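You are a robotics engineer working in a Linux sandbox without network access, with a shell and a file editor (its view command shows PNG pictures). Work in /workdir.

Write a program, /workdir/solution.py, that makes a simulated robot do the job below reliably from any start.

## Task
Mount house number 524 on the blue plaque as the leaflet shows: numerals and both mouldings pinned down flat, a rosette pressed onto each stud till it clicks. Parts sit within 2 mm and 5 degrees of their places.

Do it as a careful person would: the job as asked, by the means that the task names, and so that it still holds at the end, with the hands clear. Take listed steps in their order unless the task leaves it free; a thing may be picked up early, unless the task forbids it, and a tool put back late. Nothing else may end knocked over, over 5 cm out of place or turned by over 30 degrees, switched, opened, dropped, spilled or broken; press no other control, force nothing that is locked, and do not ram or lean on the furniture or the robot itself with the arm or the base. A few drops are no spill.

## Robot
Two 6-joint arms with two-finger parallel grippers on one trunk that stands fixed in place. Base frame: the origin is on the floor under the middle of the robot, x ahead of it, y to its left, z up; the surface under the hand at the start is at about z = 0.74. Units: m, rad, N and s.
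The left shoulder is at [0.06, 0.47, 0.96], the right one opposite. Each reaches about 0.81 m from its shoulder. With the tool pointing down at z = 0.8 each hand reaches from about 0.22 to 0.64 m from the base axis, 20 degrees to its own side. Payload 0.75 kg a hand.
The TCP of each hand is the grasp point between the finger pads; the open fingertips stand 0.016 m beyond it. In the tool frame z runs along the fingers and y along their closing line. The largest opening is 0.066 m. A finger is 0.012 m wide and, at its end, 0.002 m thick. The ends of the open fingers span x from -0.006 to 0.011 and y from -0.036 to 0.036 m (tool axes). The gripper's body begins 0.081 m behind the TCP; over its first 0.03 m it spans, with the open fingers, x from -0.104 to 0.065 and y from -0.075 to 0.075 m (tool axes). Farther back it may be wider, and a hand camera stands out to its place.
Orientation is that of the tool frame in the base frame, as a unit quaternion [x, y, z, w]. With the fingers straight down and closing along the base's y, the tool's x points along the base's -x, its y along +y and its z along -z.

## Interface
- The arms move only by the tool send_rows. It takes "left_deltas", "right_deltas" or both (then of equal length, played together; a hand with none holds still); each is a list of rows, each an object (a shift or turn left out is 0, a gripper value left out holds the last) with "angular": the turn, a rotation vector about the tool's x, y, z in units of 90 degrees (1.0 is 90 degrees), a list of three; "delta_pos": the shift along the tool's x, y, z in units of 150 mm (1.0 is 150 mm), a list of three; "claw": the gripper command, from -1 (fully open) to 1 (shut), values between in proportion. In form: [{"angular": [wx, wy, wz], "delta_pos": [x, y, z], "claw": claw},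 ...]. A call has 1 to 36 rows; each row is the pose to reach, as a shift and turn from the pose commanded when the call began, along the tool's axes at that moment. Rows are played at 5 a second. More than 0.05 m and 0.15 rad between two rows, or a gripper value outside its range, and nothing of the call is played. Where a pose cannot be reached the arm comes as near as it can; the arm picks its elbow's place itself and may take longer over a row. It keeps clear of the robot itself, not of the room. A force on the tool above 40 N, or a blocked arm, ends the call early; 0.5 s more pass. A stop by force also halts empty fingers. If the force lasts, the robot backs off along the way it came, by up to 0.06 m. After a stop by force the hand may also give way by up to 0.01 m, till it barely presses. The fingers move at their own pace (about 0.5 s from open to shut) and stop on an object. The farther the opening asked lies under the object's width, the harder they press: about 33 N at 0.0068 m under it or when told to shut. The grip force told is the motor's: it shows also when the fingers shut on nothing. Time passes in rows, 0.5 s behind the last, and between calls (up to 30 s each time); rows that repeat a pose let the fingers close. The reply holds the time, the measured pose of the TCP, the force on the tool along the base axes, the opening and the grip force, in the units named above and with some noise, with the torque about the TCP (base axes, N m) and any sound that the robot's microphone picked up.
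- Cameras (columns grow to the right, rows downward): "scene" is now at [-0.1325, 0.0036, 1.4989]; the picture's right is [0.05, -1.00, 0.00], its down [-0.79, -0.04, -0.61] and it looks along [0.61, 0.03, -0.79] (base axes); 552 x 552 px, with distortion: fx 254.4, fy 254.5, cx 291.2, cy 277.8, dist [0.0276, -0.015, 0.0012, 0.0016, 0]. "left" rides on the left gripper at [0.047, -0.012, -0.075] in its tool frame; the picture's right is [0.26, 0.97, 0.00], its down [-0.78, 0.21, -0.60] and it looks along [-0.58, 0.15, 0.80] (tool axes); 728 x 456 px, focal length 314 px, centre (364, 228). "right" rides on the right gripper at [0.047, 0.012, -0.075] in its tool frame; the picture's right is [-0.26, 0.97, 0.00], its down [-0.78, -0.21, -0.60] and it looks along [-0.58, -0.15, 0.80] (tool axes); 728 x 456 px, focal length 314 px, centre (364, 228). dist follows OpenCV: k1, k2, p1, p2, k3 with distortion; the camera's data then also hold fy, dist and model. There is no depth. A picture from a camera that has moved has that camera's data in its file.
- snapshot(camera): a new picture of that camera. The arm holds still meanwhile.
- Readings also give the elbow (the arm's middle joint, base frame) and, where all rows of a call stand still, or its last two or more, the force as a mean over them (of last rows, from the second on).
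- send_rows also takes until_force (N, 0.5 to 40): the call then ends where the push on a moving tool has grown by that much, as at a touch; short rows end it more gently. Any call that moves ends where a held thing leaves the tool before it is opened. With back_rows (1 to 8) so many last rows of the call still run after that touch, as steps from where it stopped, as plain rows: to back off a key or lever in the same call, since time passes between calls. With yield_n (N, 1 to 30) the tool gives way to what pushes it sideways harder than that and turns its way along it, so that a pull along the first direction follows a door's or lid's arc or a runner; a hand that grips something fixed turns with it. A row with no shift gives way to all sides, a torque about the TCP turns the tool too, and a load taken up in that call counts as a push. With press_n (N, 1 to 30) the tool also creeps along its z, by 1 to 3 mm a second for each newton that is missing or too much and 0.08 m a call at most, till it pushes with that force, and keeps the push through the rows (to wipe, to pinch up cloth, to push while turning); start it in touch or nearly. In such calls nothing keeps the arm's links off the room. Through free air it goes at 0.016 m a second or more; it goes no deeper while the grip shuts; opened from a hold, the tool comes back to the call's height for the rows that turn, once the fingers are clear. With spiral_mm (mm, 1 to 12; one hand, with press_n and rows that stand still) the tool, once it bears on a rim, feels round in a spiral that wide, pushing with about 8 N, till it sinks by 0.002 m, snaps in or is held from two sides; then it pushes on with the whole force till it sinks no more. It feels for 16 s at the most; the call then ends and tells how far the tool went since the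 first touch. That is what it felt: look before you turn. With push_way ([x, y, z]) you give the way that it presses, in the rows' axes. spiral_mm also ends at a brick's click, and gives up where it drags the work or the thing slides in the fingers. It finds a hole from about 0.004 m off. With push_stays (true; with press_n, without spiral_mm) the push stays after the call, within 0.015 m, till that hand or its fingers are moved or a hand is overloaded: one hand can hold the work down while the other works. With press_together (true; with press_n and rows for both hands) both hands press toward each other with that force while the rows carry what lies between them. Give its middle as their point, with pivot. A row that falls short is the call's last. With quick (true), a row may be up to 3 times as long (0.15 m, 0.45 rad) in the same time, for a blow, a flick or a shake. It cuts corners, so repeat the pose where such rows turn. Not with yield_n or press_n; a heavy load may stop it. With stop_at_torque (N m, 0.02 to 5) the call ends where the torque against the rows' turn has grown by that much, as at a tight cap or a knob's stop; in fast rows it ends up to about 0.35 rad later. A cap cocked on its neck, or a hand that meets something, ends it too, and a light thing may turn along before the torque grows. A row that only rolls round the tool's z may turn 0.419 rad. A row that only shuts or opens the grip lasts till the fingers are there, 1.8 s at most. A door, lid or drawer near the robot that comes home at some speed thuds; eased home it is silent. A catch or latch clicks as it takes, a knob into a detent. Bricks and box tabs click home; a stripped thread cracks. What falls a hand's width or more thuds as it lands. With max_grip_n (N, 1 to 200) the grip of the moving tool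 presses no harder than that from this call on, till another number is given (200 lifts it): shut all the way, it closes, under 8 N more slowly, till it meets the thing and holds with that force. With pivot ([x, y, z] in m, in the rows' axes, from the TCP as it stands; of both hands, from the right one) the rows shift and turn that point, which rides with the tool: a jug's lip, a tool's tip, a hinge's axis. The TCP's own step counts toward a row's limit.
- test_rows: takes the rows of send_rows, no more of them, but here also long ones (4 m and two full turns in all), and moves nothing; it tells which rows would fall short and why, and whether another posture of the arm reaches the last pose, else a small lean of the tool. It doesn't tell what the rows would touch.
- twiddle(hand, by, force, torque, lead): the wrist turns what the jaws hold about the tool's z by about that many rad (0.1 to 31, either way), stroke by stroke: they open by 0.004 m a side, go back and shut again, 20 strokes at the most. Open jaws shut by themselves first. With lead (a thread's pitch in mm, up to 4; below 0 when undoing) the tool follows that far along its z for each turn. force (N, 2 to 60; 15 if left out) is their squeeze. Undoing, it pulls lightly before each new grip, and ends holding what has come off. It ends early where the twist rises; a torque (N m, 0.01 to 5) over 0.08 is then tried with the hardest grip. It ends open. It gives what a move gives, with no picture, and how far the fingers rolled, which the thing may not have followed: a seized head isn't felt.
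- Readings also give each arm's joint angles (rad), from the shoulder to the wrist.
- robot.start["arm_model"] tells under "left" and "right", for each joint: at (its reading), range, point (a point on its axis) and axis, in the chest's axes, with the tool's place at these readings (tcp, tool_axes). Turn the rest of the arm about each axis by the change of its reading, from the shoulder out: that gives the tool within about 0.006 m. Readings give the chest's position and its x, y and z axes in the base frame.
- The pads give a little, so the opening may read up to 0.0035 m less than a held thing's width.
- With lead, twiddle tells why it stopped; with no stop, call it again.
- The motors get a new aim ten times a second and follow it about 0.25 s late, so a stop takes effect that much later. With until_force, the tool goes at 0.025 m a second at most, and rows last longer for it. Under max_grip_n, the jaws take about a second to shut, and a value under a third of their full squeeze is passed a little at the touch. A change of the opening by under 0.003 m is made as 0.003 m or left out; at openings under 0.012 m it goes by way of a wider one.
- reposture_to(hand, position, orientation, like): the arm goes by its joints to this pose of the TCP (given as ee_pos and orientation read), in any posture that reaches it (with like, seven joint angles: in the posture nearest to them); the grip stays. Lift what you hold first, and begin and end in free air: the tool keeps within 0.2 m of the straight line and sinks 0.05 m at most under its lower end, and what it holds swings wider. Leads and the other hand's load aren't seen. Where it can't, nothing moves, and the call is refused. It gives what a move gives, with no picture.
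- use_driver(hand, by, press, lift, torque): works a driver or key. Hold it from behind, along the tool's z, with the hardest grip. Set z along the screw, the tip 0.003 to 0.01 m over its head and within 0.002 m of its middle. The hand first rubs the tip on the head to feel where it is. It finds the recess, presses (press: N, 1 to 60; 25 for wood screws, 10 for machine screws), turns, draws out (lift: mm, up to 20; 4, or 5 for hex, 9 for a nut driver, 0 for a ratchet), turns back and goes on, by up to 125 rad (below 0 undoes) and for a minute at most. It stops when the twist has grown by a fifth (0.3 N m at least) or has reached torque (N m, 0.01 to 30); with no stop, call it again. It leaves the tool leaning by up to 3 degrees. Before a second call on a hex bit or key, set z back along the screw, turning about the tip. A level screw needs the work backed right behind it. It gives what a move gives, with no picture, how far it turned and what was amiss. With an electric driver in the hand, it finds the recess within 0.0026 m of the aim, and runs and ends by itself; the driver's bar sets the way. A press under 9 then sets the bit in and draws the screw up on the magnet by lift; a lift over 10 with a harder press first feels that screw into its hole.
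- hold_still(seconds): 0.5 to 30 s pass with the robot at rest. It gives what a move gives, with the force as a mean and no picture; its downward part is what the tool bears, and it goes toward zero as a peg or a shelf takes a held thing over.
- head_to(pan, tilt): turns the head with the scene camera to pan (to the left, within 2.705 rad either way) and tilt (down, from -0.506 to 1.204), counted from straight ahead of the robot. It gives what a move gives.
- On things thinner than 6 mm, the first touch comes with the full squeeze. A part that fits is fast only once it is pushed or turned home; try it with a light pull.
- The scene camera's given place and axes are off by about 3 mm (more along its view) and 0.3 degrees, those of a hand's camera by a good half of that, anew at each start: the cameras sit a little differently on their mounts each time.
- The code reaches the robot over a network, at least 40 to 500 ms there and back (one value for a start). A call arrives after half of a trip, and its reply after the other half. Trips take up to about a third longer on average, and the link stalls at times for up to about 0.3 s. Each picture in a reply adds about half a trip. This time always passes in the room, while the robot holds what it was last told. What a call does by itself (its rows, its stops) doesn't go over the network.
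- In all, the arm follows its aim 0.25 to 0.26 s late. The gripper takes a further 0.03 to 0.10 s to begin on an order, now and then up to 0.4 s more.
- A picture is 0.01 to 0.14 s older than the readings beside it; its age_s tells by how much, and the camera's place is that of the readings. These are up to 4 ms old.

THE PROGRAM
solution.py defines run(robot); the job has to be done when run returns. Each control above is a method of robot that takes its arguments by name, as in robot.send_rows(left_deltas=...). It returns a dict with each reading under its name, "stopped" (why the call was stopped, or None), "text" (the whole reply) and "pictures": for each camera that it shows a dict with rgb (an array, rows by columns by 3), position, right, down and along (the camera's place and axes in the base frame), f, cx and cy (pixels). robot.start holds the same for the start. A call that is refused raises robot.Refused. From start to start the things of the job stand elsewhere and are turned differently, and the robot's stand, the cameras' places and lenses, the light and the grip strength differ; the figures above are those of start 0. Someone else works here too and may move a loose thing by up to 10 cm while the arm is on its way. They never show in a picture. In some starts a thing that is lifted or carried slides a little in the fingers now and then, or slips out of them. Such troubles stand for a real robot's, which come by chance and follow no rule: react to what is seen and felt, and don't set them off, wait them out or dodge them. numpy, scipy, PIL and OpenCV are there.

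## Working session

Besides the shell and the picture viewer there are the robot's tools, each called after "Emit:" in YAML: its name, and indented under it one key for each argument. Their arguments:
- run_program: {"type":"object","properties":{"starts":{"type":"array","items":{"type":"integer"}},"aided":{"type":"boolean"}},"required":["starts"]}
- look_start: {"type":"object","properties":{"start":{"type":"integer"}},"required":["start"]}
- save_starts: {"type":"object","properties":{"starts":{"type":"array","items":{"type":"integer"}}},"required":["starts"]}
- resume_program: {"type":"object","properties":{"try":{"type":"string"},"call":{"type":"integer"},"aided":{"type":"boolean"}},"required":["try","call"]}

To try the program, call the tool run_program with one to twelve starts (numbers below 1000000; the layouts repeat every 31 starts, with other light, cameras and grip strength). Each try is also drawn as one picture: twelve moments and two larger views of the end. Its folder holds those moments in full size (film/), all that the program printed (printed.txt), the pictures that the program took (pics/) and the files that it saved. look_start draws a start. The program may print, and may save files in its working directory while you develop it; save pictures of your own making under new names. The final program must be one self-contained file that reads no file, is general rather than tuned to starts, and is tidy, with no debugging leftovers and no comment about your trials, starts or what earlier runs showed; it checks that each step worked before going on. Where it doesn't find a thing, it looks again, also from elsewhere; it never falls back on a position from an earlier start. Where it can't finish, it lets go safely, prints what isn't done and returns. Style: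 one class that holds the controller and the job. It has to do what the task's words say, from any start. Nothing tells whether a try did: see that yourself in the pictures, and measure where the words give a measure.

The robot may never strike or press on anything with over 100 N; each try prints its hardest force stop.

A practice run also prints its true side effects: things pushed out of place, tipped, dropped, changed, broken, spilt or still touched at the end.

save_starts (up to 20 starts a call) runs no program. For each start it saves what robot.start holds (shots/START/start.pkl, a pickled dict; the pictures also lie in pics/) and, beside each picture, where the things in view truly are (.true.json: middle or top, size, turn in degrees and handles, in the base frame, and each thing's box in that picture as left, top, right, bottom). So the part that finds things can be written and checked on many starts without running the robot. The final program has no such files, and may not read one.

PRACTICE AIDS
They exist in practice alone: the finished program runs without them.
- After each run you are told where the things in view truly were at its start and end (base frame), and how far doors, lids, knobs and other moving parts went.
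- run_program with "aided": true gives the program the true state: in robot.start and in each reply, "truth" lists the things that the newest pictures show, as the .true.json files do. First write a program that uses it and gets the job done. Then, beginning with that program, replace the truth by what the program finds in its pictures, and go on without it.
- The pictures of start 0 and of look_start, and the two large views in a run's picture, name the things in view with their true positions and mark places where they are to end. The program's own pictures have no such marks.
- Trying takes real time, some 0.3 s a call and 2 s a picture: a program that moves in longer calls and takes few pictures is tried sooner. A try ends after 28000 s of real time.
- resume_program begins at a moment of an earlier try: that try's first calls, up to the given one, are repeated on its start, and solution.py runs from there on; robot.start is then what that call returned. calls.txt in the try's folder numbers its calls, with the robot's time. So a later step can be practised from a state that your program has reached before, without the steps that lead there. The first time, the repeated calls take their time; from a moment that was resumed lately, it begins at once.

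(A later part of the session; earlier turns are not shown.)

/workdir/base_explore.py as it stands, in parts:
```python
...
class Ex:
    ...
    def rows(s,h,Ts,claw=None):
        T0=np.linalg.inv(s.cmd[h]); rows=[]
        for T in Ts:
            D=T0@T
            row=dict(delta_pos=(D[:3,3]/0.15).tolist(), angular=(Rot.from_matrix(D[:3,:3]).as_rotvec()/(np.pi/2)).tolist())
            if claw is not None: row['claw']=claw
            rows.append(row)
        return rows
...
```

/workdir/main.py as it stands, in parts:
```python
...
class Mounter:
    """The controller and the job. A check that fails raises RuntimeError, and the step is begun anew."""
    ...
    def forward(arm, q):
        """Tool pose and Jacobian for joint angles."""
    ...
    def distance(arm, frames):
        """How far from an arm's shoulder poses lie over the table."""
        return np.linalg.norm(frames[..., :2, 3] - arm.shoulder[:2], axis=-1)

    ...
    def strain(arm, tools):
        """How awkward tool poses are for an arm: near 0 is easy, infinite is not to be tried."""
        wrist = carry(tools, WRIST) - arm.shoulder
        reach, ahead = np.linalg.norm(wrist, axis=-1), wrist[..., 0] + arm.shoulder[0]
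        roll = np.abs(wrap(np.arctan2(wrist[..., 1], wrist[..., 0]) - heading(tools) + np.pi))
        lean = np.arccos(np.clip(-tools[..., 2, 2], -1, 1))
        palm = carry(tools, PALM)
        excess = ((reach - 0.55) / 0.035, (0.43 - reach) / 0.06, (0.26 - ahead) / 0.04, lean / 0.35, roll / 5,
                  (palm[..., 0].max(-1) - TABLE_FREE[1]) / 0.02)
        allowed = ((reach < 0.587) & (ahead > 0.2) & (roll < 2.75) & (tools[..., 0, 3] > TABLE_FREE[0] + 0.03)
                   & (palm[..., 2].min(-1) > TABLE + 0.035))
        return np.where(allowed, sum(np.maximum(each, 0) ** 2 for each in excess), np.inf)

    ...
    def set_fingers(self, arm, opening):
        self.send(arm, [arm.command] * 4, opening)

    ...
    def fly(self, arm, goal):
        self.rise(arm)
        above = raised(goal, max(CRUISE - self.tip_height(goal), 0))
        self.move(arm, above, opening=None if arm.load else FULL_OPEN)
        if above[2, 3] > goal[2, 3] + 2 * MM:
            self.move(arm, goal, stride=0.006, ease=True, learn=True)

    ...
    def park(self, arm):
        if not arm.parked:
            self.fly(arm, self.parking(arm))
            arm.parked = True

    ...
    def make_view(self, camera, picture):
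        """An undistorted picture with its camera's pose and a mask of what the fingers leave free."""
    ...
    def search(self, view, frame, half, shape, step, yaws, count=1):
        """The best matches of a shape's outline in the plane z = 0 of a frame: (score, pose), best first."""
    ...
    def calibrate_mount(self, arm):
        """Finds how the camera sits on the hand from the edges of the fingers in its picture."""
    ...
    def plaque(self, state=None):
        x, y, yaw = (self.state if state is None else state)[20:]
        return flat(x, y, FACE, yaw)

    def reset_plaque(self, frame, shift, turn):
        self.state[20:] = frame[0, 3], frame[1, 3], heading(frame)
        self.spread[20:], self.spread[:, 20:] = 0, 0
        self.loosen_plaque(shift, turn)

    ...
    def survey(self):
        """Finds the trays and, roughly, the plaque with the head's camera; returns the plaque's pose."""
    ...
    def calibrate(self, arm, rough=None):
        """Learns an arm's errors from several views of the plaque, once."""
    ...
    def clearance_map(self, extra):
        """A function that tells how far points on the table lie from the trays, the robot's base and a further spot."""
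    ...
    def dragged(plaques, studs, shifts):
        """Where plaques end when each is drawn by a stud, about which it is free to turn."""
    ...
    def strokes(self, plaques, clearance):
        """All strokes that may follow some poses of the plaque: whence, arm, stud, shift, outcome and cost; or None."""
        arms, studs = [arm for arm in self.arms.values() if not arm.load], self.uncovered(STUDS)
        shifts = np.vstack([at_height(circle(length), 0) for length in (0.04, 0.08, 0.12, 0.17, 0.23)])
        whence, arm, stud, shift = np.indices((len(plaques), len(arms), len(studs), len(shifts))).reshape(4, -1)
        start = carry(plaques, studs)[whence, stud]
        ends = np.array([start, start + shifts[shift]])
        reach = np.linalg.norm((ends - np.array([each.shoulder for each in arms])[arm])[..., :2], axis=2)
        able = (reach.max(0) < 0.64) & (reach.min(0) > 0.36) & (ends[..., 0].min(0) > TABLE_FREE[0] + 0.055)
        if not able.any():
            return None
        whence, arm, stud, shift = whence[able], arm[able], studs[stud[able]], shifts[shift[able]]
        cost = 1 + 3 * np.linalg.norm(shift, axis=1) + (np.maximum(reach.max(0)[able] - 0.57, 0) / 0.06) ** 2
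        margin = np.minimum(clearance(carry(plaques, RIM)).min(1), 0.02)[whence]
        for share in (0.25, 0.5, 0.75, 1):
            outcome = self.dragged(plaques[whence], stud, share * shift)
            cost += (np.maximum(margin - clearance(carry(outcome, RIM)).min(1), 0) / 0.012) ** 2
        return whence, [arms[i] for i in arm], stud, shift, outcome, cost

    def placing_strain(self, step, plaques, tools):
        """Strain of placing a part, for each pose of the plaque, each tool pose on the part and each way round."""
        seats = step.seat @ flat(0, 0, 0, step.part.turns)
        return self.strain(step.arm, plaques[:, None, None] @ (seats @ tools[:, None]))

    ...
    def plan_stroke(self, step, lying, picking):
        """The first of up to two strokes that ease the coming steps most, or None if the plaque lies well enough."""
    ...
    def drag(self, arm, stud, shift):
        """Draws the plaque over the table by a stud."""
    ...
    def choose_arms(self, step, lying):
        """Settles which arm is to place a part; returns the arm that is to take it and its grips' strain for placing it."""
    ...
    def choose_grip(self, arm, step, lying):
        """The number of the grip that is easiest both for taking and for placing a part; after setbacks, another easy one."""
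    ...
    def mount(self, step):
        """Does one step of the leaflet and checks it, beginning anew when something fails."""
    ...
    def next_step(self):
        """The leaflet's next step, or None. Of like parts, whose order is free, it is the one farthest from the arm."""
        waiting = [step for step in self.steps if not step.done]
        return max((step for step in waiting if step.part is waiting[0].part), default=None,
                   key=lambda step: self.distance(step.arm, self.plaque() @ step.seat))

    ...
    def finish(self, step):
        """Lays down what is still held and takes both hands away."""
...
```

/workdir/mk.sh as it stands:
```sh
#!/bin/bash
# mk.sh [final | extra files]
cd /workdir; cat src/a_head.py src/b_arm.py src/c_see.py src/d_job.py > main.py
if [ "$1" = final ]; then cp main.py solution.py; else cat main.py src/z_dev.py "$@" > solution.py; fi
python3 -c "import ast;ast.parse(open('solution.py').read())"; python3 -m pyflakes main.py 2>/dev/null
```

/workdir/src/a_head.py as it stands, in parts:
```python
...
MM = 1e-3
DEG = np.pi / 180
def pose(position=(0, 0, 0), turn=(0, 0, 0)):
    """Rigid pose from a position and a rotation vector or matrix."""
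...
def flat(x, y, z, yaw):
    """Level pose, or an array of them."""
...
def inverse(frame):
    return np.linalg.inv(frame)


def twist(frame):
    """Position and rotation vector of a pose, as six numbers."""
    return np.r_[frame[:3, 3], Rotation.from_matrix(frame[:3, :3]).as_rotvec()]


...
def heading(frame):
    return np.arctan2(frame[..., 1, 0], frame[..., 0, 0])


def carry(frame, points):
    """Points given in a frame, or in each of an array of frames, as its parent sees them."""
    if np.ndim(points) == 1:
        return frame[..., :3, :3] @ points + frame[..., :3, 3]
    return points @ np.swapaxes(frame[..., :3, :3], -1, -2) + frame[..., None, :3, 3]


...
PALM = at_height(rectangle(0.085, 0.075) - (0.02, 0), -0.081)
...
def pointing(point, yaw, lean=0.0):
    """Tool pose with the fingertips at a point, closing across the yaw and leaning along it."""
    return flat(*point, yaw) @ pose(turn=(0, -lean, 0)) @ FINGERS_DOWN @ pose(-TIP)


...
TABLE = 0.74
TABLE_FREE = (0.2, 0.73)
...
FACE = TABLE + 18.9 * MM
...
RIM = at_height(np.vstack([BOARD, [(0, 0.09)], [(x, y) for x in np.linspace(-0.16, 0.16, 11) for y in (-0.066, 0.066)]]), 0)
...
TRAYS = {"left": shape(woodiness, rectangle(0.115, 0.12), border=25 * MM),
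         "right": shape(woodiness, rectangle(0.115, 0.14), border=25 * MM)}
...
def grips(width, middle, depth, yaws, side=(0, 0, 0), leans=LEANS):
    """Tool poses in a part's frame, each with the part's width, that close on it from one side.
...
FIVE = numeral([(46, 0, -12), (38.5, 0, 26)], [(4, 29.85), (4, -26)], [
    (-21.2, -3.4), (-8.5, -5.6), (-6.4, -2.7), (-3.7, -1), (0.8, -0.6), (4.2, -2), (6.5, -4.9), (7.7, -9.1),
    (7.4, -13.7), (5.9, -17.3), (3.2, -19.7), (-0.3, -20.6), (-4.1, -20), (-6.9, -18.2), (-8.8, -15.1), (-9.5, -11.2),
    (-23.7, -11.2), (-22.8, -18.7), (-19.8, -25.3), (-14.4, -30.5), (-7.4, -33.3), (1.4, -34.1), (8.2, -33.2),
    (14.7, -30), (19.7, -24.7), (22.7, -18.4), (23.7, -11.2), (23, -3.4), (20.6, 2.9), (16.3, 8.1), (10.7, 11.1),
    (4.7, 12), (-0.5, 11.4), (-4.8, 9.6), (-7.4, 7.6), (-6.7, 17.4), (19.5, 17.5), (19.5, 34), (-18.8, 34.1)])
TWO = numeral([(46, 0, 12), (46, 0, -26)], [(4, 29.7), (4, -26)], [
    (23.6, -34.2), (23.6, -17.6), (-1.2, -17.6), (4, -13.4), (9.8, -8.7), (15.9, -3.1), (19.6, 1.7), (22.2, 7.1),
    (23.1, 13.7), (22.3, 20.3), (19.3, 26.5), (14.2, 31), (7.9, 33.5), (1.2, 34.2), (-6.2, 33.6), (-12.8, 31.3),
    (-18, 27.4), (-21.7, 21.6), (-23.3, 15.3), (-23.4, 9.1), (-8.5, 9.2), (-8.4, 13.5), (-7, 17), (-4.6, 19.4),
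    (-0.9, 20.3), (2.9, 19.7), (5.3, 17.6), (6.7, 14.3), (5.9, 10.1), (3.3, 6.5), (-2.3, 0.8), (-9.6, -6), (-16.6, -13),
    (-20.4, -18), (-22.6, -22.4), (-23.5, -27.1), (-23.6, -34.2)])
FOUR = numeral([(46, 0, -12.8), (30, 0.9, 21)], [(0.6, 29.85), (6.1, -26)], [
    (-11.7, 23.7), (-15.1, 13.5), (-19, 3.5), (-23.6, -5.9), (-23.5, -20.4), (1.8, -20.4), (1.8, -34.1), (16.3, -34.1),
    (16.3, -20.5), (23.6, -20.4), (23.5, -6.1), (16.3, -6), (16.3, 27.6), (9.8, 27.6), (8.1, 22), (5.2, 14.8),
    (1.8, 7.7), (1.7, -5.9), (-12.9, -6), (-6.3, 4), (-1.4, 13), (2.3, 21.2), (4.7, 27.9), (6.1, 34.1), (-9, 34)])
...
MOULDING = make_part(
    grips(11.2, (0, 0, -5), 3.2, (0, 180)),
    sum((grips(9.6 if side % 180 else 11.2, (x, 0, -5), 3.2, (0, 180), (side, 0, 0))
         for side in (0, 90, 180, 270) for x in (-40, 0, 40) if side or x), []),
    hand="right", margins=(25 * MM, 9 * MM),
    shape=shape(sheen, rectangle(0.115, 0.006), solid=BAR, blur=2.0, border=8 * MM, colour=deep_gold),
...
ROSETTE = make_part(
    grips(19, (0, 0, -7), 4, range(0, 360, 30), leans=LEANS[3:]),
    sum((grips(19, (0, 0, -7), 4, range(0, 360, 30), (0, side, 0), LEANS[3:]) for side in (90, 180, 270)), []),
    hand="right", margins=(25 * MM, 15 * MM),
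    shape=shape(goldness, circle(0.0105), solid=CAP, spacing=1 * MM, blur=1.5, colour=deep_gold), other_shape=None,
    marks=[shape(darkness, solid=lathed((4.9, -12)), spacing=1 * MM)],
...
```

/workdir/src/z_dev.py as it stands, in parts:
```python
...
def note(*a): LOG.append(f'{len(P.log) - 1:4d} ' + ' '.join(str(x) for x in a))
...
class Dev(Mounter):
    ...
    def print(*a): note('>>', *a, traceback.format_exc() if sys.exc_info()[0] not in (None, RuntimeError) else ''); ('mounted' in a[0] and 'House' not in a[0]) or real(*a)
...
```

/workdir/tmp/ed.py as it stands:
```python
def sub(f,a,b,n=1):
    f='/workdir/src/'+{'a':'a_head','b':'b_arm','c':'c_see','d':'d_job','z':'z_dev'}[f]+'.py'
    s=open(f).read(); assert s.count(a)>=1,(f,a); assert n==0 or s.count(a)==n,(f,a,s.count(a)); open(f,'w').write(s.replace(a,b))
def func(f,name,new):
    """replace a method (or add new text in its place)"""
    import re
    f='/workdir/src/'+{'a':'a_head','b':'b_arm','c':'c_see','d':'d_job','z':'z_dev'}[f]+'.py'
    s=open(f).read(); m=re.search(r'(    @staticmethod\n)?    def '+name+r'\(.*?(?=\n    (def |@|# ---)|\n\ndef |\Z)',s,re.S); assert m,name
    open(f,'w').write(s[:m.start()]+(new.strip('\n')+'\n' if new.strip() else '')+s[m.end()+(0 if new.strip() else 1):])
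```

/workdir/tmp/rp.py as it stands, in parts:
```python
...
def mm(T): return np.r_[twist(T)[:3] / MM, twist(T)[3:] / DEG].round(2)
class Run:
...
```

```bash
cd /workdir/tmp; cat > t20.py <<'EOF'
import glob,re,numpy as np
np.set_printoptions(suppress=True,linewidth=200)
E=[]
for f in sorted(glob.glob('/workdir/runs/03[3-8]_start*/notes.txt')):
    L=open(f).read().split('\n')
    for i,l in enumerate(L):
        if ' drag ' in l and 'expect' in l:
            ex=np.array(l.split('expect [')[1].rstrip(']').split(),float); sh=np.array(re.findall(r'\[(.*?)\]',l)[1].split(),float)
            pl=[]; sunk=False
            for k in L[i+1:i+40]:
                if 'sink' in k: sunk=True
                if sunk and ' plaque ' in k and ' at [' in k:
                    pl=np.array(k.split(' at [')[1].rstrip(']').split(),float); break
                if ' drag ' in k or '>>' in k: break
            if len(pl):
                d=pl-ex; d[2]=(d[2]+180)%360-180; E.append(np.r_[d,np.linalg.norm(sh)*1000, d[:2]@sh/np.linalg.norm(sh)])
E=np.array(E); print(len(E)); print('rms',np.sqrt((E**2).mean(0)).round(1)); print(np.percentile(E,[0,5,50,95,100],axis=0).round(1))
EOF
python3 t20.py
```

```text
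176
rms [  6.    7.1   3.2 145.2   7.3]
[[-15.3 -20.1 -12.3  39.6 -17.8]
 [ -9.6 -11.7  -8.3  40.3 -13.5]
 [  2.   -0.7   0.  120.1  -4.7]
 [ 10.4  11.1   3.5 230.    6.3]
 [ 16.9  21.1  10.4 230.   15.4]]
```

```bash
cd /workdir/tmp; cat > t21.py <<'EOF'
"""offline planner simulation over all layouts with noisy drags"""
from rp import *
import sys
def things(s):
    out=[]
    for f in sorted(glob.glob(f'/workdir/shots/{s}/pics/*.true.json')):
        for t in json.load(open(f))['things']:
            if not any(t['name']==u['name'] and t['centre']==u['centre'] for u in out): out.append(t)
    return out
def sim(s,seed,verbose=False):
    rng=np.random.default_rng(seed*100+s)
    start=pickle.load(open(f'/workdir/shots/{s}/start.pkl','rb')); m=Mounter(SimpleNamespace(start=start,Refused=KeyError))
    T=things(s); get=lambda n:[t for t in T if t['name']==n]
    v=m.make_view('scene',start['pictures']['scene'])
    for hand,name in (('left','numeral tray'),('right','trim tray')):
        m.trays[hand]=m.search(v,pose((0.52,0.75*m.arms[hand].shoulder[1],TABLE+0.012)),(0.3,0.3),TRAYS[hand],5*MM,np.arange(0,180,5)*DEG)[0][1]
        if get(name) and np.linalg.norm(m.trays[hand][:2,3]-get(name)[0]['centre'][:2])>0.03: m.trays[hand]=flat(*get(name)[0]['centre'][:2],0.75,heading(m.trays[hand]))
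    p=get('blue house plaque')
    if not p: return None
    p=p[0]; yaw=p['yaw']*DEG
    if np.sin(yaw)>0: yaw-=np.pi
    m.reset_plaque(flat(*p['centre'][:2],FACE,yaw)@pose((0,-0.012,0)),0.001,0.001)
    def lie(name,hand,z,n):
        g=get(name); out=[flat(*t['centre'][:2],z,t['yaw']*DEG) for t in g]
        while len(out)<n: out.append(flat(*(m.trays[hand][:2,3]+rng.uniform(-.06,.06,2)),z,0 if name=='gold moulding' else -np.pi/2))
        return sorted(out,key=lambda f:-m.distance(m.arms[hand],f))
    stock={id(FIVE):lie('numeral five','left',FIVE.rest,1),id(TWO):lie('numeral two','left',FIVE.rest,1),id(FOUR):lie('numeral four','left',FIVE.rest,1),id(MOULDING):lie('gold moulding','right',FIVE.rest,2),id(ROSETTE):lie('gold rosette','right',ROSETTE.rest,4)}
    r=SimpleNamespace(drags=0,dead=None,room=1,strain=0,studx=1)
    while m.next_step():
        step=m.next_step(); lying=stock[id(step.part)].pop(0); last=None
        for step.setbacks in range(4):
            try:
                for _ in range(5):
                    taker,picking=m.choose_arms(step,lying); st=m.plan_stroke(step,lying,picking)
                    if st is None: break
                    arm,stud,shift=st; r.drags+=1; k=1.3
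                    e=m.dragged(m.plaque()[None],stud[None],(shift+np.r_[rng.normal(0,0.004*k,2),0])[None])[0]
                    e=e@pose(stud)@flat(0,0,0,rng.normal(0,3.2*k)*DEG)@pose(-stud)
                    e[0,3]+=max(0.2-carry(e,RIM)[:,0].min(),0)
                    m.reset_plaque(e,0.001,0.001)
                    r.room=min(r.room,m.clearance_map(np.zeros((3,2)))(carry(e,RIM)[None]).min())
                    if verbose: print(step.name,'drag',arm.hand,stud[:2],shift[:2].round(2),mm(e)[[0,1,5]])
                i=m.choose_grip(taker,step,lying); last=None; break
            except RuntimeError as x: last=f'{step.name}: {x} {mm(m.plaque()@step.seat)[:2]}'
        if last: r.dead=last; break
        x=m.placing_strain(step,m.plaque()[None],step.part.grips[i][None]).min(); r.strain=max(r.strain,x)
        if step.part.snaps: r.studx=min(r.studx,(m.plaque()@step.seat)[0,3])
        if verbose: print(step.name,taker.hand,round(x,2),mm(m.plaque()@step.seat)[:2])
        step.done=True
    return r
def one(a): return a,sim(*a)
if __name__=='__main__':
    from multiprocessing import Pool
    R=[(a,r) for a,r in Pool(2).map(one,[(s,k) for s in range(31) for k in range(int(sys.argv[1]))]) if r]
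    for a,r in R:
        if r.dead: print(a,r.dead)
    for k in ('drags','room','strain','studx'): print(k,np.percentile([getattr(r,k) for a,r in R],[0,2,10,50,90,98,100]).round(3))
    print(len(R))
EOF
time OMP_NUM_THREADS=1 timeout 550 python3 t21.py 2
```

```text
drags [1.   1.   2.   3.   4.   5.78 7.  ]
room [-0.009 -0.002  0.005  0.013  0.028  0.034  0.038]
strain [0.637 0.639 0.826 1.493 2.547 3.666 3.982]
studx [0.235 0.24  0.251 0.266 0.306 0.335 0.338]
62
real	2m26.614s
user	4m16.808s
sys	0m27.371s
```

```bash
cd /workdir/tmp; python3 - <<'EOF'
from ed import *
sub('b','''                  (palm[..., 0].max(-1) - TABLE_FREE[1]) / 0.02)
        allowed = ((reach < 0.587) & (ahead > 0.2) & (roll < 2.75) & (tools[..., 0, 3] > TABLE_FREE[0] + 0.03)''',
'''                  (palm[..., 0].max(-1) - TABLE_FREE[1]) / 0.02, (TABLE_FREE[0] + 0.055 - tools[..., 0, 3]) / 0.025)
        allowed = ((reach < 0.587) & (ahead > 0.2) & (roll < 2.75) & (tools[..., 0, 3] > TABLE_FREE[0] + 0.005)''')
sub('d','''        able = (reach.max(0) < 0.64) & (reach.min(0) > 0.36) & (ends[..., 0].min(0) > TABLE_FREE[0] + 0.055)
''','''        beyond_base = ends[..., 0] - TABLE_FREE[0]
        able = (reach.max(0) < 0.64) & (reach.min(0) > 0.36) & (beyond_base[0] > 0.01) & (beyond_base[1] > 0.055)
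''')
EOF
cd ..; ./mk.sh; cd tmp; time OMP_NUM_THREADS=1 OPENBLAS_NUM_THREADS=1 timeout 570 python3 t21.py 5
```

```text
drags [1. 1. 2. 3. 4. 5. 7.]
room [-0.026 -0.012 -0.001  0.011  0.028  0.036  0.04 ]
strain [0.637 0.638 0.772 1.508 2.547 3.981 3.983]
studx [0.242 0.246 0.253 0.27  0.305 0.332 0.338]
155
real	6m4.601s
user	10m16.107s
sys	1m6.722s
```

```bash
cd /workdir; cat > expN.py <<'EOF'
class Ex(Dev):
    frozen = False
    def plan_stroke(m, *a):
        return None if m.frozen else super().plan_stroke(*a)
    def to_base(m, stud, goal):
        for _ in range(2):
            shift = np.r_[goal, FACE] - carry(m.plaque(), stud)
            if np.linalg.norm(shift) > 0.008: m.drag(m.arms['right'], stud, shift)
        print('stud at', carry(m.plaque(), stud).round(3))
    def work(m):
        for arm in m.arms.values(): m.calibrate_mount(arm)
        m.cur = 8; right = m.arms['right']
        m.calibrate(right, m.survey())
        step = m.steps[8]; stud = step.seat[:3, 3] * (1, 1, 0)
        m.to_base(stud, (0.222, -0.13))
        m.drag(right, stud, np.array([0.06, 0, 0]))
        print('drawn out to', carry(m.plaque(), stud).round(3))
        m.to_base(stud, (0.222, -0.2))
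        m.frozen = True
        m.mount(step)
        print('done', step.done, carry(m.plaque(), stud).round(3))
        m.finish(step)
EOF
./mk.sh expN.py
```

```text
(no output)
```

Emit:
run_program:
  starts: [0,31,5]

```text
start 0: the program ran to its end; ended at 26 s after 13 calls; force stops 0; side effects: none; picture: runs/040_start0/film.png
truly, at the start (base frame, m): blue house plaque middle [0.549, 0.036, 0.752], turned 90.0 degrees; numeral five middle [0.551, 0.316, 0.755], turned -99.0 degrees; numeral two middle [0.448, 0.369, 0.755], turned -99.0 degrees; numeral four middle [0.575, 0.47, 0.755], turned -99.0 degrees; gold moulding middle [0.567, -0.276, 0.755], turned 9.0 degrees; gold moulding middle [0.575, -0.331, 0.755], turned 9.0 degrees; gold rosette middle [0.5, -0.418, 0.75], turned 99.0 degrees; gold rosette middle [0.558, -0.409, 0.75], turned 99.0 degrees; gold rosette middle [0.615, -0.4, 0.75], turned 99.0 degrees; gold rosette middle [0.673, -0.392, 0.75], turned 99.0 degrees; trim tray middle [0.578, -0.345, 0.747], turned -81.0 degrees; orange t-shirt middle [0.497, -0.59, 0.775], its own corners (two of the hem, then the upper outer ends) [[0.416, -0.585, 0.742], [0.492, -0.567, 0.741], [0.513, -0.688, 0.741], [0.436, -0.517, 0.743]], the middle of its top edge [0.589, -0.643, 0.742], 17% lying open; numeral tray middle [0.509, 0.402, 0.747], turned -99.0 degrees
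truly, at the end (base frame, m): blue house plaque middle [0.549, 0.036, 0.752], turned 90.0 degrees; numeral five middle [0.551, 0.316, 0.755], turned -99.0 degrees; numeral two middle [0.448, 0.369, 0.755], turned -99.0 degrees; numeral four middle [0.575, 0.47, 0.755], turned -99.0 degrees; gold moulding middle [0.567, -0.276, 0.755], turned 9.0 degrees; gold moulding middle [0.575, -0.331, 0.755], turned 9.0 degrees; numeral three middle [0.461, 0.452, 0.755], turned -99.0 degrees; numeral tray middle [0.509, 0.402, 0.747], turned -99.0 degrees; numeral seven middle [0.563, 0.393, 0.755], turned -99.0 degrees; trim tray middle [0.578, -0.345, 0.747], turned -81.0 degrees; house number leaflet middle [0.801, 0.067, 0.873], turned -83.0 degrees
Traceback (most recent call last):
  File "solution.py", line 1888, in run
    try: m.work()
         ~~~~~~^^
  File "solution.py", line 1905, in work
    m.to_base(stud, (0.222, -0.13))
    ~~~~~~~~~^^^^^^^^^^^^^^^^^^^^^^
  File "solution.py", line 1898, in to_base
    if np.linalg.norm(shift) > 0.008: m.drag(m.arms['right'], stud, shift)
                                      ~~~~~~^^^^^^^^^^^^^^^^^^^^^^^^^^^^^^
  File "solution.py", line 1848, in drag
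    note('drag', arm.hand, stud[:2], shift[:2].round(3), 'expect', mm(m.dragged(m.plaque()[None], stud[None], shift[None])[0])[[0, 1, 5]]); super().drag(arm, stud, shift)
                                                                                                                                            ~~~~~~~~~~~~^^^^^^^^^^^^^^^^^^
  File "solution.py", line 1131, in drag
    self.travel(arm, at(0.035))
    ~~~~~~~~~~~^^^^^^^^^^^^^^^^
  File "solution.py", line 589, in travel
    self.fly(arm, goal)
    ~~~~~~~~^^^^^^^^^^^
  File "solution.py", line 594, in fly
    self.move(arm, above, opening=None if arm.load else FULL_OPEN)
    ~~~~~~~~~^^^^^^^^^^^^^^^^^^^^^^^^^^^^^^^^^^^^^^^^^^^^^^^^^^^^^
  File "solution.py", line 534, in move
    path += self.route(arm, path[-1], goal, stride)
            ~~~~~~~~~~^^^^^^^^^^^^^^^^^^^^^^^^^^^^^
  File "solution.py", line 510, in route
    raise RuntimeError("out of reach")
RuntimeError: out of reach

start 31: the program ran to its end; ended at 28 s after 13 calls; force stops 0; side effects: none; picture: runs/040_start31/film.png
truly, at the start (base frame, m): blue house plaque middle [0.549, 0.036, 0.752], turned 90.0 degrees; numeral five middle [0.551, 0.316, 0.755], turned -99.0 degrees; numeral two middle [0.448, 0.369, 0.755], turned -99.0 degrees; numeral four middle [0.575, 0.47, 0.755], turned -99.0 degrees; gold moulding middle [0.567, -0.276, 0.755], turned 9.0 degrees; gold moulding middle [0.575, -0.331, 0.755], turned 9.0 degrees; gold rosette middle [0.5, -0.418, 0.75], turned 99.0 degrees; gold rosette middle [0.558, -0.409, 0.75], turned 99.0 degrees; gold rosette middle [0.615, -0.4, 0.75], turned 99.0 degrees; gold rosette middle [0.673, -0.392, 0.75], turned 99.0 degrees; trim tray middle [0.578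, -0.345, 0.747], turned -81.0 degrees; orange t-shirt middle [0.497, -0.59, 0.775], its own corners (two of the hem, then the upper outer ends) [[0.416, -0.585, 0.742], [0.492, -0.567, 0.741], [0.513, -0.688, 0.741], [0.436, -0.517, 0.743]], the middle of its top edge [0.589, -0.643, 0.742], 17% lying open; numeral tray middle [0.509, 0.402, 0.747], turned -99.0 degrees; numeral seven middle [0.563, 0.393, 0.755], turned -99.0 degrees; numeral three middle [0.461, 0.452, 0.755], turned -99.0 degrees
truly, at the end (base frame, m): blue house plaque middle [0.549, 0.036, 0.752], turned 90.0 degrees; numeral five middle [0.551, 0.316, 0.755], turned -99.0 degrees; numeral two middle [0.448, 0.369, 0.755], turned -99.0 degrees; numeral four middle [0.575, 0.47, 0.755], turned -99.0 degrees; gold moulding middle [0.567, -0.276, 0.755], turned 9.0 degrees; gold moulding middle [0.575, -0.331, 0.755], turned 9.0 degrees; numeral three middle [0.461, 0.452, 0.755], turned -99.0 degrees; numeral tray middle [0.509, 0.402, 0.747], turned -99.0 degrees; numeral seven middle [0.563, 0.393, 0.755], turned -99.0 degrees; trim tray middle [0.578, -0.345, 0.747], turned -81.0 degrees; house number leaflet middle [0.801, 0.067, 0.873], turned -83.0 degrees
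Traceback (most recent call last):
  File "solution.py", line 1888, in run
    try: m.work()
         ~~~~~~^^
  File "solution.py", line 1905, in work
    m.to_base(stud, (0.222, -0.13))
    ~~~~~~~~~^^^^^^^^^^^^^^^^^^^^^^
  File "solution.py", line 1898, in to_base
    if np.linalg.norm(shift) > 0.008: m.drag(m.arms['right'], stud, shift)
                                      ~~~~~~^^^^^^^^^^^^^^^^^^^^^^^^^^^^^^
  File "solution.py", line 1848, in drag
    note('drag', arm.hand, stud[:2], shift[:2].round(3), 'expect', mm(m.dragged(m.plaque()[None], stud[None], shift[None])[0])[[0, 1, 5]]); super().drag(arm, stud, shift)
                                                                                                                                            ~~~~~~~~~~~~^^^^^^^^^^^^^^^^^^
  File "solution.py", line 1131, in drag
    self.travel(arm, at(0.035))
    ~~~~~~~~~~~^^^^^^^^^^^^^^^^
  File "solution.py", line 589, in travel
    self.fly(arm, goal)
    ~~~~~~~~^^^^^^^^^^^
  File "solution.py", line 594, in fly
    self.move(arm, above, opening=None if arm.load else FULL_OPEN)
    ~~~~~~~~~^^^^^^^^^^^^^^^^^^^^^^^^^^^^^^^^^^^^^^^^^^^^^^^^^^^^^
  File "solution.py", line 534, in move
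    path += self.route(arm, path[-1], goal, stride)
            ~~~~~~~~~~^^^^^^^^^^^^^^^^^^^^^^^^^^^^^
  File "solution.py", line 510, in route
    raise RuntimeError("out of reach")
RuntimeError: out of reach

start 5: the program ran to its end; ended at 60 s after 28 calls; force stops 0; side effects: none; picture: runs/040_start5/film.png
truly, at the start (base frame, m): blue house plaque middle [0.489, -0.048, 0.752], turned 176.0 degrees; numeral five middle [0.651, 0.271, 0.755], turned -80.0 degrees; numeral two middle [0.536, 0.288, 0.755], turned -80.0 degrees; gold moulding middle [0.577, -0.3, 0.755], turned 13.0 degrees; gold moulding middle [0.589, -0.354, 0.755], turned 13.0 degrees; gold rosette middle [0.521, -0.446, 0.75], turned 103.0 degrees; gold rosette middle [0.578, -0.433, 0.75], turned 103.0 degrees; gold rosette middle [0.634, -0.421, 0.75], turned 103.0 degrees; gold rosette middle [0.691, -0.408, 0.75], turned 103.0 degrees; trim tray middle [0.593, -0.369, 0.747], turned -77.0 degrees; orange t-shirt middle [0.547, -0.64, 0.775], its own corners (two of the hem, then the upper outer ends) [[0.466, -0.635, 0.742], [0.542, -0.617, 0.741], [0.563, -0.738, 0.741], [0.486, -0.567, 0.743]], the middle of its top edge [0.639, -0.693, 0.742], 17% lying open; numeral three middle [0.522, 0.37, 0.755], turned -80.0 degrees
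truly, at the end (base frame, m): blue house plaque middle [0.372, -0.13, 0.752], turned -158.0 degrees; numeral five middle [0.651, 0.271, 0.755], turned -80.0 degrees; numeral two middle [0.536, 0.288, 0.755], turned -80.0 degrees; numeral four middle [0.624, 0.425, 0.755], turned -80.0 degrees; gold moulding middle [0.577, -0.3, 0.755], turned 13.0 degrees; gold moulding middle [0.589, -0.354, 0.755], turned 13.0 degrees; gold rosette middle [0.691, -0.408, 0.75], turned 103.0 degrees; numeral three middle [0.522, 0.37, 0.755], turned -80.0 degrees; numeral tray middle [0.583, 0.339, 0.747], turned -80.0 degrees; numeral seven middle [0.638, 0.348, 0.755], turned -80.0 degrees; trim tray middle [0.593, -0.369, 0.747], turned -77.0 degrees
stud at [ 0.227 -0.127  0.759]
Traceback (most recent call last):
  File "solution.py", line 1888, in run
    try: m.work()
         ~~~~~~^^
  File "solution.py", line 1906, in work
    m.drag(right, stud, np.array([0.06, 0, 0]))
    ~~~~~~^^^^^^^^^^^^^^^^^^^^^^^^^^^^^^^^^^^^^
  File "solution.py", line 1848, in drag
    note('drag', arm.hand, stud[:2], shift[:2].round(3), 'expect', mm(m.dragged(m.plaque()[None], stud[None], shift[None])[0])[[0, 1, 5]]); super().drag(arm, stud, shift)
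                                                                                                                                            ~~~~~~~~~~~~^^^^^^^^^^^^^^^^^^
  File "solution.py", line 1131, in drag
    self.travel(arm, at(0.035))
    ~~~~~~~~~~~^^^^^^^^^^^^^^^^
  File "solution.py", line 589, in travel
    self.fly(arm, goal)
    ~~~~~~~~^^^^^^^^^^^
  File "solution.py", line 596, in fly
    self.move(arm, goal, stride=0.006, ease=True, learn=True)
    ~~~~~~~~~^^^^^^^^^^^^^^^^^^^^^^^^^^^^^^^^^^^^^^^^^^^^^^^^
  File "solution.py", line 535, in move
    self.follow(arm, path[1:], **manner)
    ~~~~~~~~~~~^^^^^^^^^^^^^^^^^^^^^^^^^
  File "solution.py", line 1874, in follow
    super().follow(arm, path, **k)
    ~~~~~~~~~~~~~~^^^^^^^^^^^^^^^^
  File "solution.py", line 500, in follow
    self.send(arm, np.array(commands + commands[-1:]) - strain, opening)
    ~~~~~~~~~^^^^^^^^^^^^^^^^^^^^^^^^^^^^^^^^^^^^^^^^^^^^^^^^^^^^^^^^^^^
  File "solution.py", line 472, in send
    raise RuntimeError(self.now["stopped"] or "a row was out of reach")
RuntimeError: a row was out of reach
```

```bash
cd /workdir/tmp; cat ../runs/040_start5/notes.txt | cut -c1-200 | head -40; python3 - <<'EOF'
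from rp import *
r=Run(40,5)
for i in (-2,-1): print(r.log[i][0],r.log[i][2]['text'][:1500]); print()
EOF
```

```text
   0 in step left False
   2 in step right False
   5 survey [497.4 -39.1 175.9] {'left': array([590. , 337.5, 100. ]), 'right': array([ 595. , -367.5,  100. ])}
   7   plaque r None
   7   plaque r rings 7 sup 0.89 n 182 d [-5.2 -0.3 -3.7  2.5 -1.2 -2.9] at [490.6 -46.8 177. ]
   9   plaque r rings 6 sup 0.72 n 130 d [ 2.6  0.6 -0.3  0.1 -0.2  0.1] at [491.5 -37.2 177.7]
  11   plaque r rings 10 sup 0.83 n 309 d [-0.4  1.9 -0.6  0.1 -0.  -0.1] at [494.7 -37.2 176.1]
  13   plaque r rings 7 sup 0.59 n 119 d [-0.6 -0.9  0.4  0.1 -0.1  0.1] at [496.9 -33.2 176.7]
  13 drag right [ 0.14  -0.046] [-0.139 -0.151] expect [ 368.6 -115.5 -156.2]
  16   plaque r rings 3 sup 0.79 n 58 d [-0.1 -0.4  0.4 -0.   0.1 -0. ] at [497.8 -32.3 176.7]
  18     creep err [-0.4 -0.4  2.6] F 7.0
  18     sink [-0.4 -0.4 -0.4] [-0.4 -0.4 -0.4]
  26   plaque r rings 7 sup 0.88 n 230 d [-0.2  2.3  0.1  0.   0.  -1. ] at [ 375.  -116.4 -157.5]
  26 >> stud at [ 0.227 -0.127  0.759] 
  26 drag right [ 0.14  -0.046] [0.06 0.  ] expect [ 434.1 -113.6 -156.6]
  28 Traceback (most recent call last):
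  File "solution.py", line 1888, in run
    try: m.work()
         ~~~~~~^^
  File "solution.py", line 1906, in work
    m.drag(right, stud, np.array([0.06, 0, 0]))
    ~~~~~~^^^^^^^^^^^^^^^^^^^^^^^^^^^^^^^^^^^^^
  File "solution.py", line 1848, in drag
    note('drag', arm.hand, stud[:2], shift[:2].round(3), 'expect', mm(m.dragged(m.plaque()[None], stud[None], shift[None])[0])[[0, 1, 5]]); super().drag(arm, stud, shift)
                                                                                                                                            ~~~~~~~~~~~~^^^^^^^^^^^^^^^^^^
  File "solution.py", line 1131, in drag
    self.travel(arm, at(0.035))
    ~~~~~~~~~~~^^^^^^^^^^^^^^^^
  File "solution.py", line 589, in travel
    self.fly(arm, goal)
    ~~~~~~~~^^^^^^^^^^^
  File "solution.py", line 596, in fly
    self.move(arm, goal, stride=0.006, ease=True, learn=True)
    ~~~~~~~~~^^^^^^^^^^^^^^^^^^^^^^^^^^^^^^^^^^^^^^^^^^^^^^^^
  File "solution.py", line 535, in move
    self.follow(arm, path[1:], **manner)
    ~~~~~~~~~~~^^^^^^^^^^^^^^^^^^^^^^^^^
  File "solution.py", line 1874, in follow
    super().follow(arm, path, **k)
    ~~~~~~~~~~~~~~^^^^^^^^^^^^^^^^
send_rows t: 58.3
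left_ee_pos: [0.3856, 0.5401, 0.9255]
left_orientation: [0.002, 1.0, -0.001, 0.002]
left_contact_force: [-0.5, 0.1, 0.0]
left_ft_torque: [-0.01, 0.03, 0.0]
left_finger_gap: 0.0659
left_grasp_force: 0.1
left_joint angles: [-0.215, 0.014, 0.0, 2.019, 0.003, 1.105, -0.22]
left_elbow: [0.1222, 0.4839, 1.2589]
right_ee_pos: [0.2274, -0.1348, 0.8287]
right_orientation: [-0.536, 0.844, -0.017, -0.017]
right_contact_force: [4.9, 9.4, -4.7]
right_ft_torque: [-0.28, 0.05, 0.11]
right_finger_gap: 0.0659
right_grasp_force: 0.1
right_joint angles: [1.114, 0.339, 0.0, 1.937, -0.014, 0.913, -0.009]
right_elbow: [0.1291, -0.3301, 1.2231]
right joints allow a turn about the tool's z of: [2.967, -2.967]
chest position: [0.0, -0.0, 0.96]
chest axes: [[1.0, 0.0, 0.0], [0.0, 1.0, 0.0], [0.0, 0.0, 1.0]]
head pan, tilt: [-0.089, 0.892]

send_rows t: 59.8
left_ee_pos: [0.3856, 0.5401, 0.9255]
left_orientation: [0.002, 1.0, -0.001, 0.002]
left_contact_force: [-1.6, 0.6, 0.1]
left_ft_torque: [0.02, 0.02, -0.01]
left_finger_gap: 0.0659
left_grasp_force: 0.0
left_joint angles: [-0.215, 0.014, 0.0, 2.019, 0.003, 1.105, -0.22]
left_elbow: [0.1222, 0.4839, 1.2589]
right_ee_pos: [0.2287, -0.136, 0.8195]
right_orientation: [-0.534, 0.845, -0.017, -0.018]
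right_contact_force: [1.6, 1.9, 4.6]
right_ft_torque: [-0.22, 0.21, -0.05]
right_finger_gap: 0.0659
right_grasp_force: 0.0
right_joint angles: [1.11, 0.36, 0.0, 1.946, -0.014, 0.887, -0.009]
right_elbow: [0.132, -0.326, 1.2199]
right hand out of reach, approached as far as the arm can: row 4 (row 4: the arm would meet the robot's body; short by 0.006 m and 0.0 rad)
right joints allow a turn about the tool's z of: [2.269, 0.0]
chest position: [0.0, -0.0, 0.96]
chest axes: [[1.0, 0.0, 0.0], [0.0, 1.0, 0.0], [0.0, 0.0, 1.0]]
head pan, tilt: [-0.089, 0.892]
```

View /workdir/runs/040_start5/film.png

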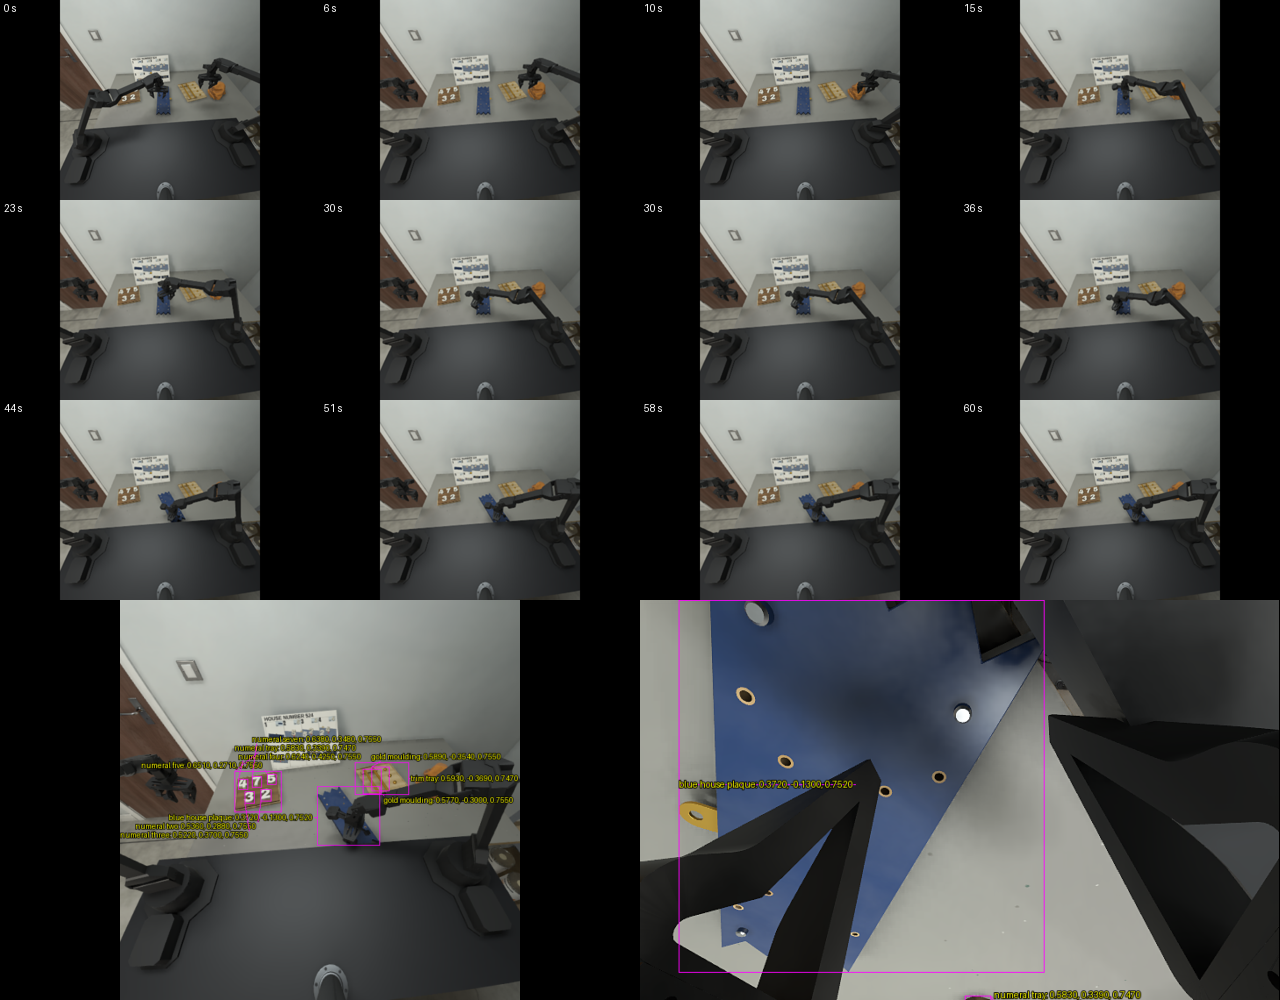

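```bash
cd /workdir; cat > expO.py <<'EOF'
import re
class Ex(Dev):
    def work(m):
        right = m.arms['right']; m.cur = 0
        m.park(m.arms['left']); m.fly(right, pointing((0.32, -0.2, 0.86), 0.8))
        first = True
        for opening in (0.066, 0.034, 0.0):
            m.set_fingers(right, opening)
            origin = inverse(m.forward(right, right.command)[0])
            for lean in (0, 0.3):
                for z in (0.755, 0.78, 0.81, 0.84):
                    out = []
                    for yaw in (-45, 0, 30, 60, 90, 135, 180):
                        xs = np.arange(0.30, 0.14, -0.005); rows = []
                        for x in xs:
                            step = twist(origin @ pointing((x, -0.15, z), yaw * DEG, lean))
                            rows.append({"delta_pos": (step[:3] / 0.15).tolist(), "angular": (step[3:] / (np.pi / 2)).tolist()})
                        t = P.r.test_rows(right_deltas=rows)['text']
                        if first: note(t); first = False
                        k = re.search(r'rows? (\d+)', t)
                        out.append((int(xs[int(k.group(1)) - 1] * 1000) * (1 if 'body' in t else -1)) if k else 0)
                    note(opening, lean, z, out)
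EOF
./mk.sh expO.py
```

```text
(no output)
```

Emit:
run_program:
  starts: [5]

```text
start 5: the program ran to its end; ended at 33 s after 175 calls; force stops 0; side effects: none; picture: runs/041_start5/film.png
truly, at the start (base frame, m): blue house plaque middle [0.489, -0.048, 0.752], turned 176.0 degrees; numeral five middle [0.651, 0.271, 0.755], turned -80.0 degrees; numeral two middle [0.536, 0.288, 0.755], turned -80.0 degrees; gold moulding middle [0.577, -0.3, 0.755], turned 13.0 degrees; gold moulding middle [0.589, -0.354, 0.755], turned 13.0 degrees; gold rosette middle [0.521, -0.446, 0.75], turned 103.0 degrees; gold rosette middle [0.578, -0.433, 0.75], turned 103.0 degrees; gold rosette middle [0.634, -0.421, 0.75], turned 103.0 degrees; gold rosette middle [0.691, -0.408, 0.75], turned 103.0 degrees; trim tray middle [0.593, -0.369, 0.747], turned -77.0 degrees; orange t-shirt middle [0.547, -0.64, 0.775], its own corners (two of the hem, then the upper outer ends) [[0.466, -0.635, 0.742], [0.542, -0.617, 0.741], [0.563, -0.738, 0.741], [0.486, -0.567, 0.743]], the middle of its top edge [0.639, -0.693, 0.742], 17% lying open; numeral three middle [0.522, 0.37, 0.755], turned -80.0 degrees
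truly, at the end (base frame, m): blue house plaque middle [0.489, -0.048, 0.752], turned 176.0 degrees; numeral five middle [0.651, 0.271, 0.755], turned -80.0 degrees; numeral two middle [0.536, 0.288, 0.755], turned -80.0 degrees; numeral four middle [0.624, 0.425, 0.755], turned -80.0 degrees; gold moulding middle [0.577, -0.3, 0.755], turned 13.0 degrees; gold moulding middle [0.589, -0.354, 0.755], turned 13.0 degrees; gold rosette middle [0.691, -0.408, 0.75], turned 103.0 degrees; numeral three middle [0.522, 0.37, 0.755], turned -80.0 degrees; numeral tray middle [0.583, 0.339, 0.747], turned -80.0 degrees; trim tray middle [0.593, -0.369, 0.747], turned -77.0 degrees; numeral seven middle [0.638, 0.348, 0.755], turned -80.0 degrees
```

```bash
cd /workdir; cut -c1-600 runs/041_start5/notes.txt
```

```text
   0 in step left False
   2 in step right False
   5 right hand would fall short: row 14, 15, 16, 17, 18, 19, 20, 21, 22, 23, 24, 25, 26, 27, 28, 29, 30, 31, 32 (row 14: the arm would meet the robot's body; short by 0.003 m and 0.0 rad; no clear posture reaches the last pose from here)
   5 0.066 0 0.755 [234, 199, 224, 234, 234, 234, 199]
   5 0.066 0 0.78 [224, 189, 214, 229, 229, 229, 194]
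   5 0.066 0 0.81 [209, 184, 204, 214, 219, 214, 184]
   5 0.066 0 0.84 [0, 0, 0, 0, 0, 0, 0]
   5 0.066 0.3 0.755 [244, 259, 254, 249, 234, 219, 179]
   5 0.066 0.3 0.78 [244, 214, 239, 244, 229, 214, 179]
   5 0.066 0.3 0.81 [219, 189, 214, 224, 219, 204, 179]
   5 0.066 0.3 0.84 [0, 0, 0, 0, 0, 0, 0]
   6 0.034 0 0.755 [219, 199, 214, 224, 214, 224, 199]
   6 0.034 0 0.78 [214, 189, 209, 219, 214, 219, 194]
   6 0.034 0 0.81 [199, 184, 194, 199, 199, 199, 184]
   6 0.034 0 0.84 [0, 0, 0, 0, 0, 0, 0]
   6 0.034 0.3 0.755 [234, 259, 254, 249, 214, 209, 179]
   6 0.034 0.3 0.78 [234, 214, 229, 229, 214, 204, 179]
   6 0.034 0.3 0.81 [209, 189, 204, 209, 204, 194, 179]
   6 0.034 0.3 0.84 [0, 0, 0, 0, 0, 0, 0]
   7 0.0 0 0.755 [209, 199, 204, 204, 199, 209, 199]
   7 0.0 0 0.78 [199, 189, 199, 199, 194, 204, 194]
   7 0.0 0 0.81 [189, 184, 189, 189, 184, 189, 184]
   7 0.0 0 0.84 [0, 0, 0, 0, 0, 0, 0]
   7 0.0 0.3 0.755 [229, 259, 254, 249, 199, 194, 179]
   7 0.0 0.3 0.78 [219, 214, 219, 214, 194, 194, 179]
   7 0.0 0.3 0.81 [194, 189, 194, 194, 184, 184, 179]
   7 0.0 0.3 0.84 [0, 0, 0, 0, 0, 0, 0]
```

```bash
cd /workdir/tmp; python3 - <<'EOF'
from ed import *
sub('b','''        palm = carry(tools, PALM)
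''','''        palm, off_base = carry(tools, PALM), tools[..., 0, 3] - 0.035 * np.abs(tools[..., 0, 1]) - TABLE_FREE[0]
''')
sub('b','''(TABLE_FREE[0] + 0.055 - tools[..., 0, 3]) / 0.025)
        allowed = ((reach < 0.587) & (ahead > 0.2) & (roll < 2.75) & (tools[..., 0, 3] > TABLE_FREE[0] + 0.005)
                   & (palm[..., 2].min(-1) > TABLE + 0.035))''','''(0.03 - off_base) / 0.02)
        allowed = (reach < 0.587) & (ahead > 0.2) & (roll < 2.75) & (off_base > 0.005) & (palm[..., 2].min(-1) > TABLE + 0.035)''')
sub('d','''        beyond_base = ends[..., 0] - TABLE_FREE[0]
        able = (reach.max(0) < 0.64) & (reach.min(0) > 0.36) & (beyond_base[0] > 0.01) & (beyond_base[1] > 0.055)
''','''        off_base = ends[..., 0] - TABLE_FREE[0]
        able = (reach.max(0) < 0.64) & (reach.min(0) > 0.36) & (off_base[0] > 0.04) & (off_base[1] > 0.055)
''')
sub('d','''        return whence, [arms[i] for i in arm], stud, shift, outcome, cost''','''        cost += (np.maximum(TABLE_FREE[0] + 0.055 - carry(outcome, studs)[..., 0].min(1), 0) / 0.008) ** 2
        return whence, [arms[i] for i in arm], stud, shift, outcome, cost''')
EOF
cd ..; ./mk.sh; cd tmp; time OMP_NUM_THREADS=1 OPENBLAS_NUM_THREADS=1 timeout 570 python3 t21.py 5
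```

```text
drags [1. 1. 2. 3. 4. 5. 6.]
room [-0.036 -0.011 -0.     0.013  0.028  0.036  0.04 ]
strain [0.637 0.638 0.831 1.556 2.547 3.981 3.983]
studx [0.244 0.246 0.253 0.27  0.304 0.332 0.347]
155
real	5m36.533s
user	9m37.254s
sys	1m2.564s
```

```bash
cd /workdir/tmp; sed -i "s/        if r.dead: print(a,r.dead)/        if r.dead or r.room<-0.006: print(a,r.dead,round(r.room,3),r.drags)/" t21.py; time OMP_NUM_THREADS=1 OPENBLAS_NUM_THREADS=1 timeout 570 python3 t21.py 5
```

```text
(2, 3) None -0.036 4
(3, 2) None -0.02 2
(5, 2) None -0.008 4
(5, 4) None -0.011 5
(6, 2) None -0.006 1
(17, 3) None -0.009 2
(17, 4) None -0.015 4
(21, 4) None -0.007 5
drags [1. 1. 2. 3. 4. 5. 6.]
room [-0.036 -0.011 -0.     0.013  0.028  0.036  0.04 ]
strain [0.637 0.638 0.831 1.556 2.547 3.981 3.983]
studx [0.244 0.246 0.253 0.27  0.304 0.332 0.347]
155
real	5m31.891s
user	9m28.951s
sys	1m3.775s
```

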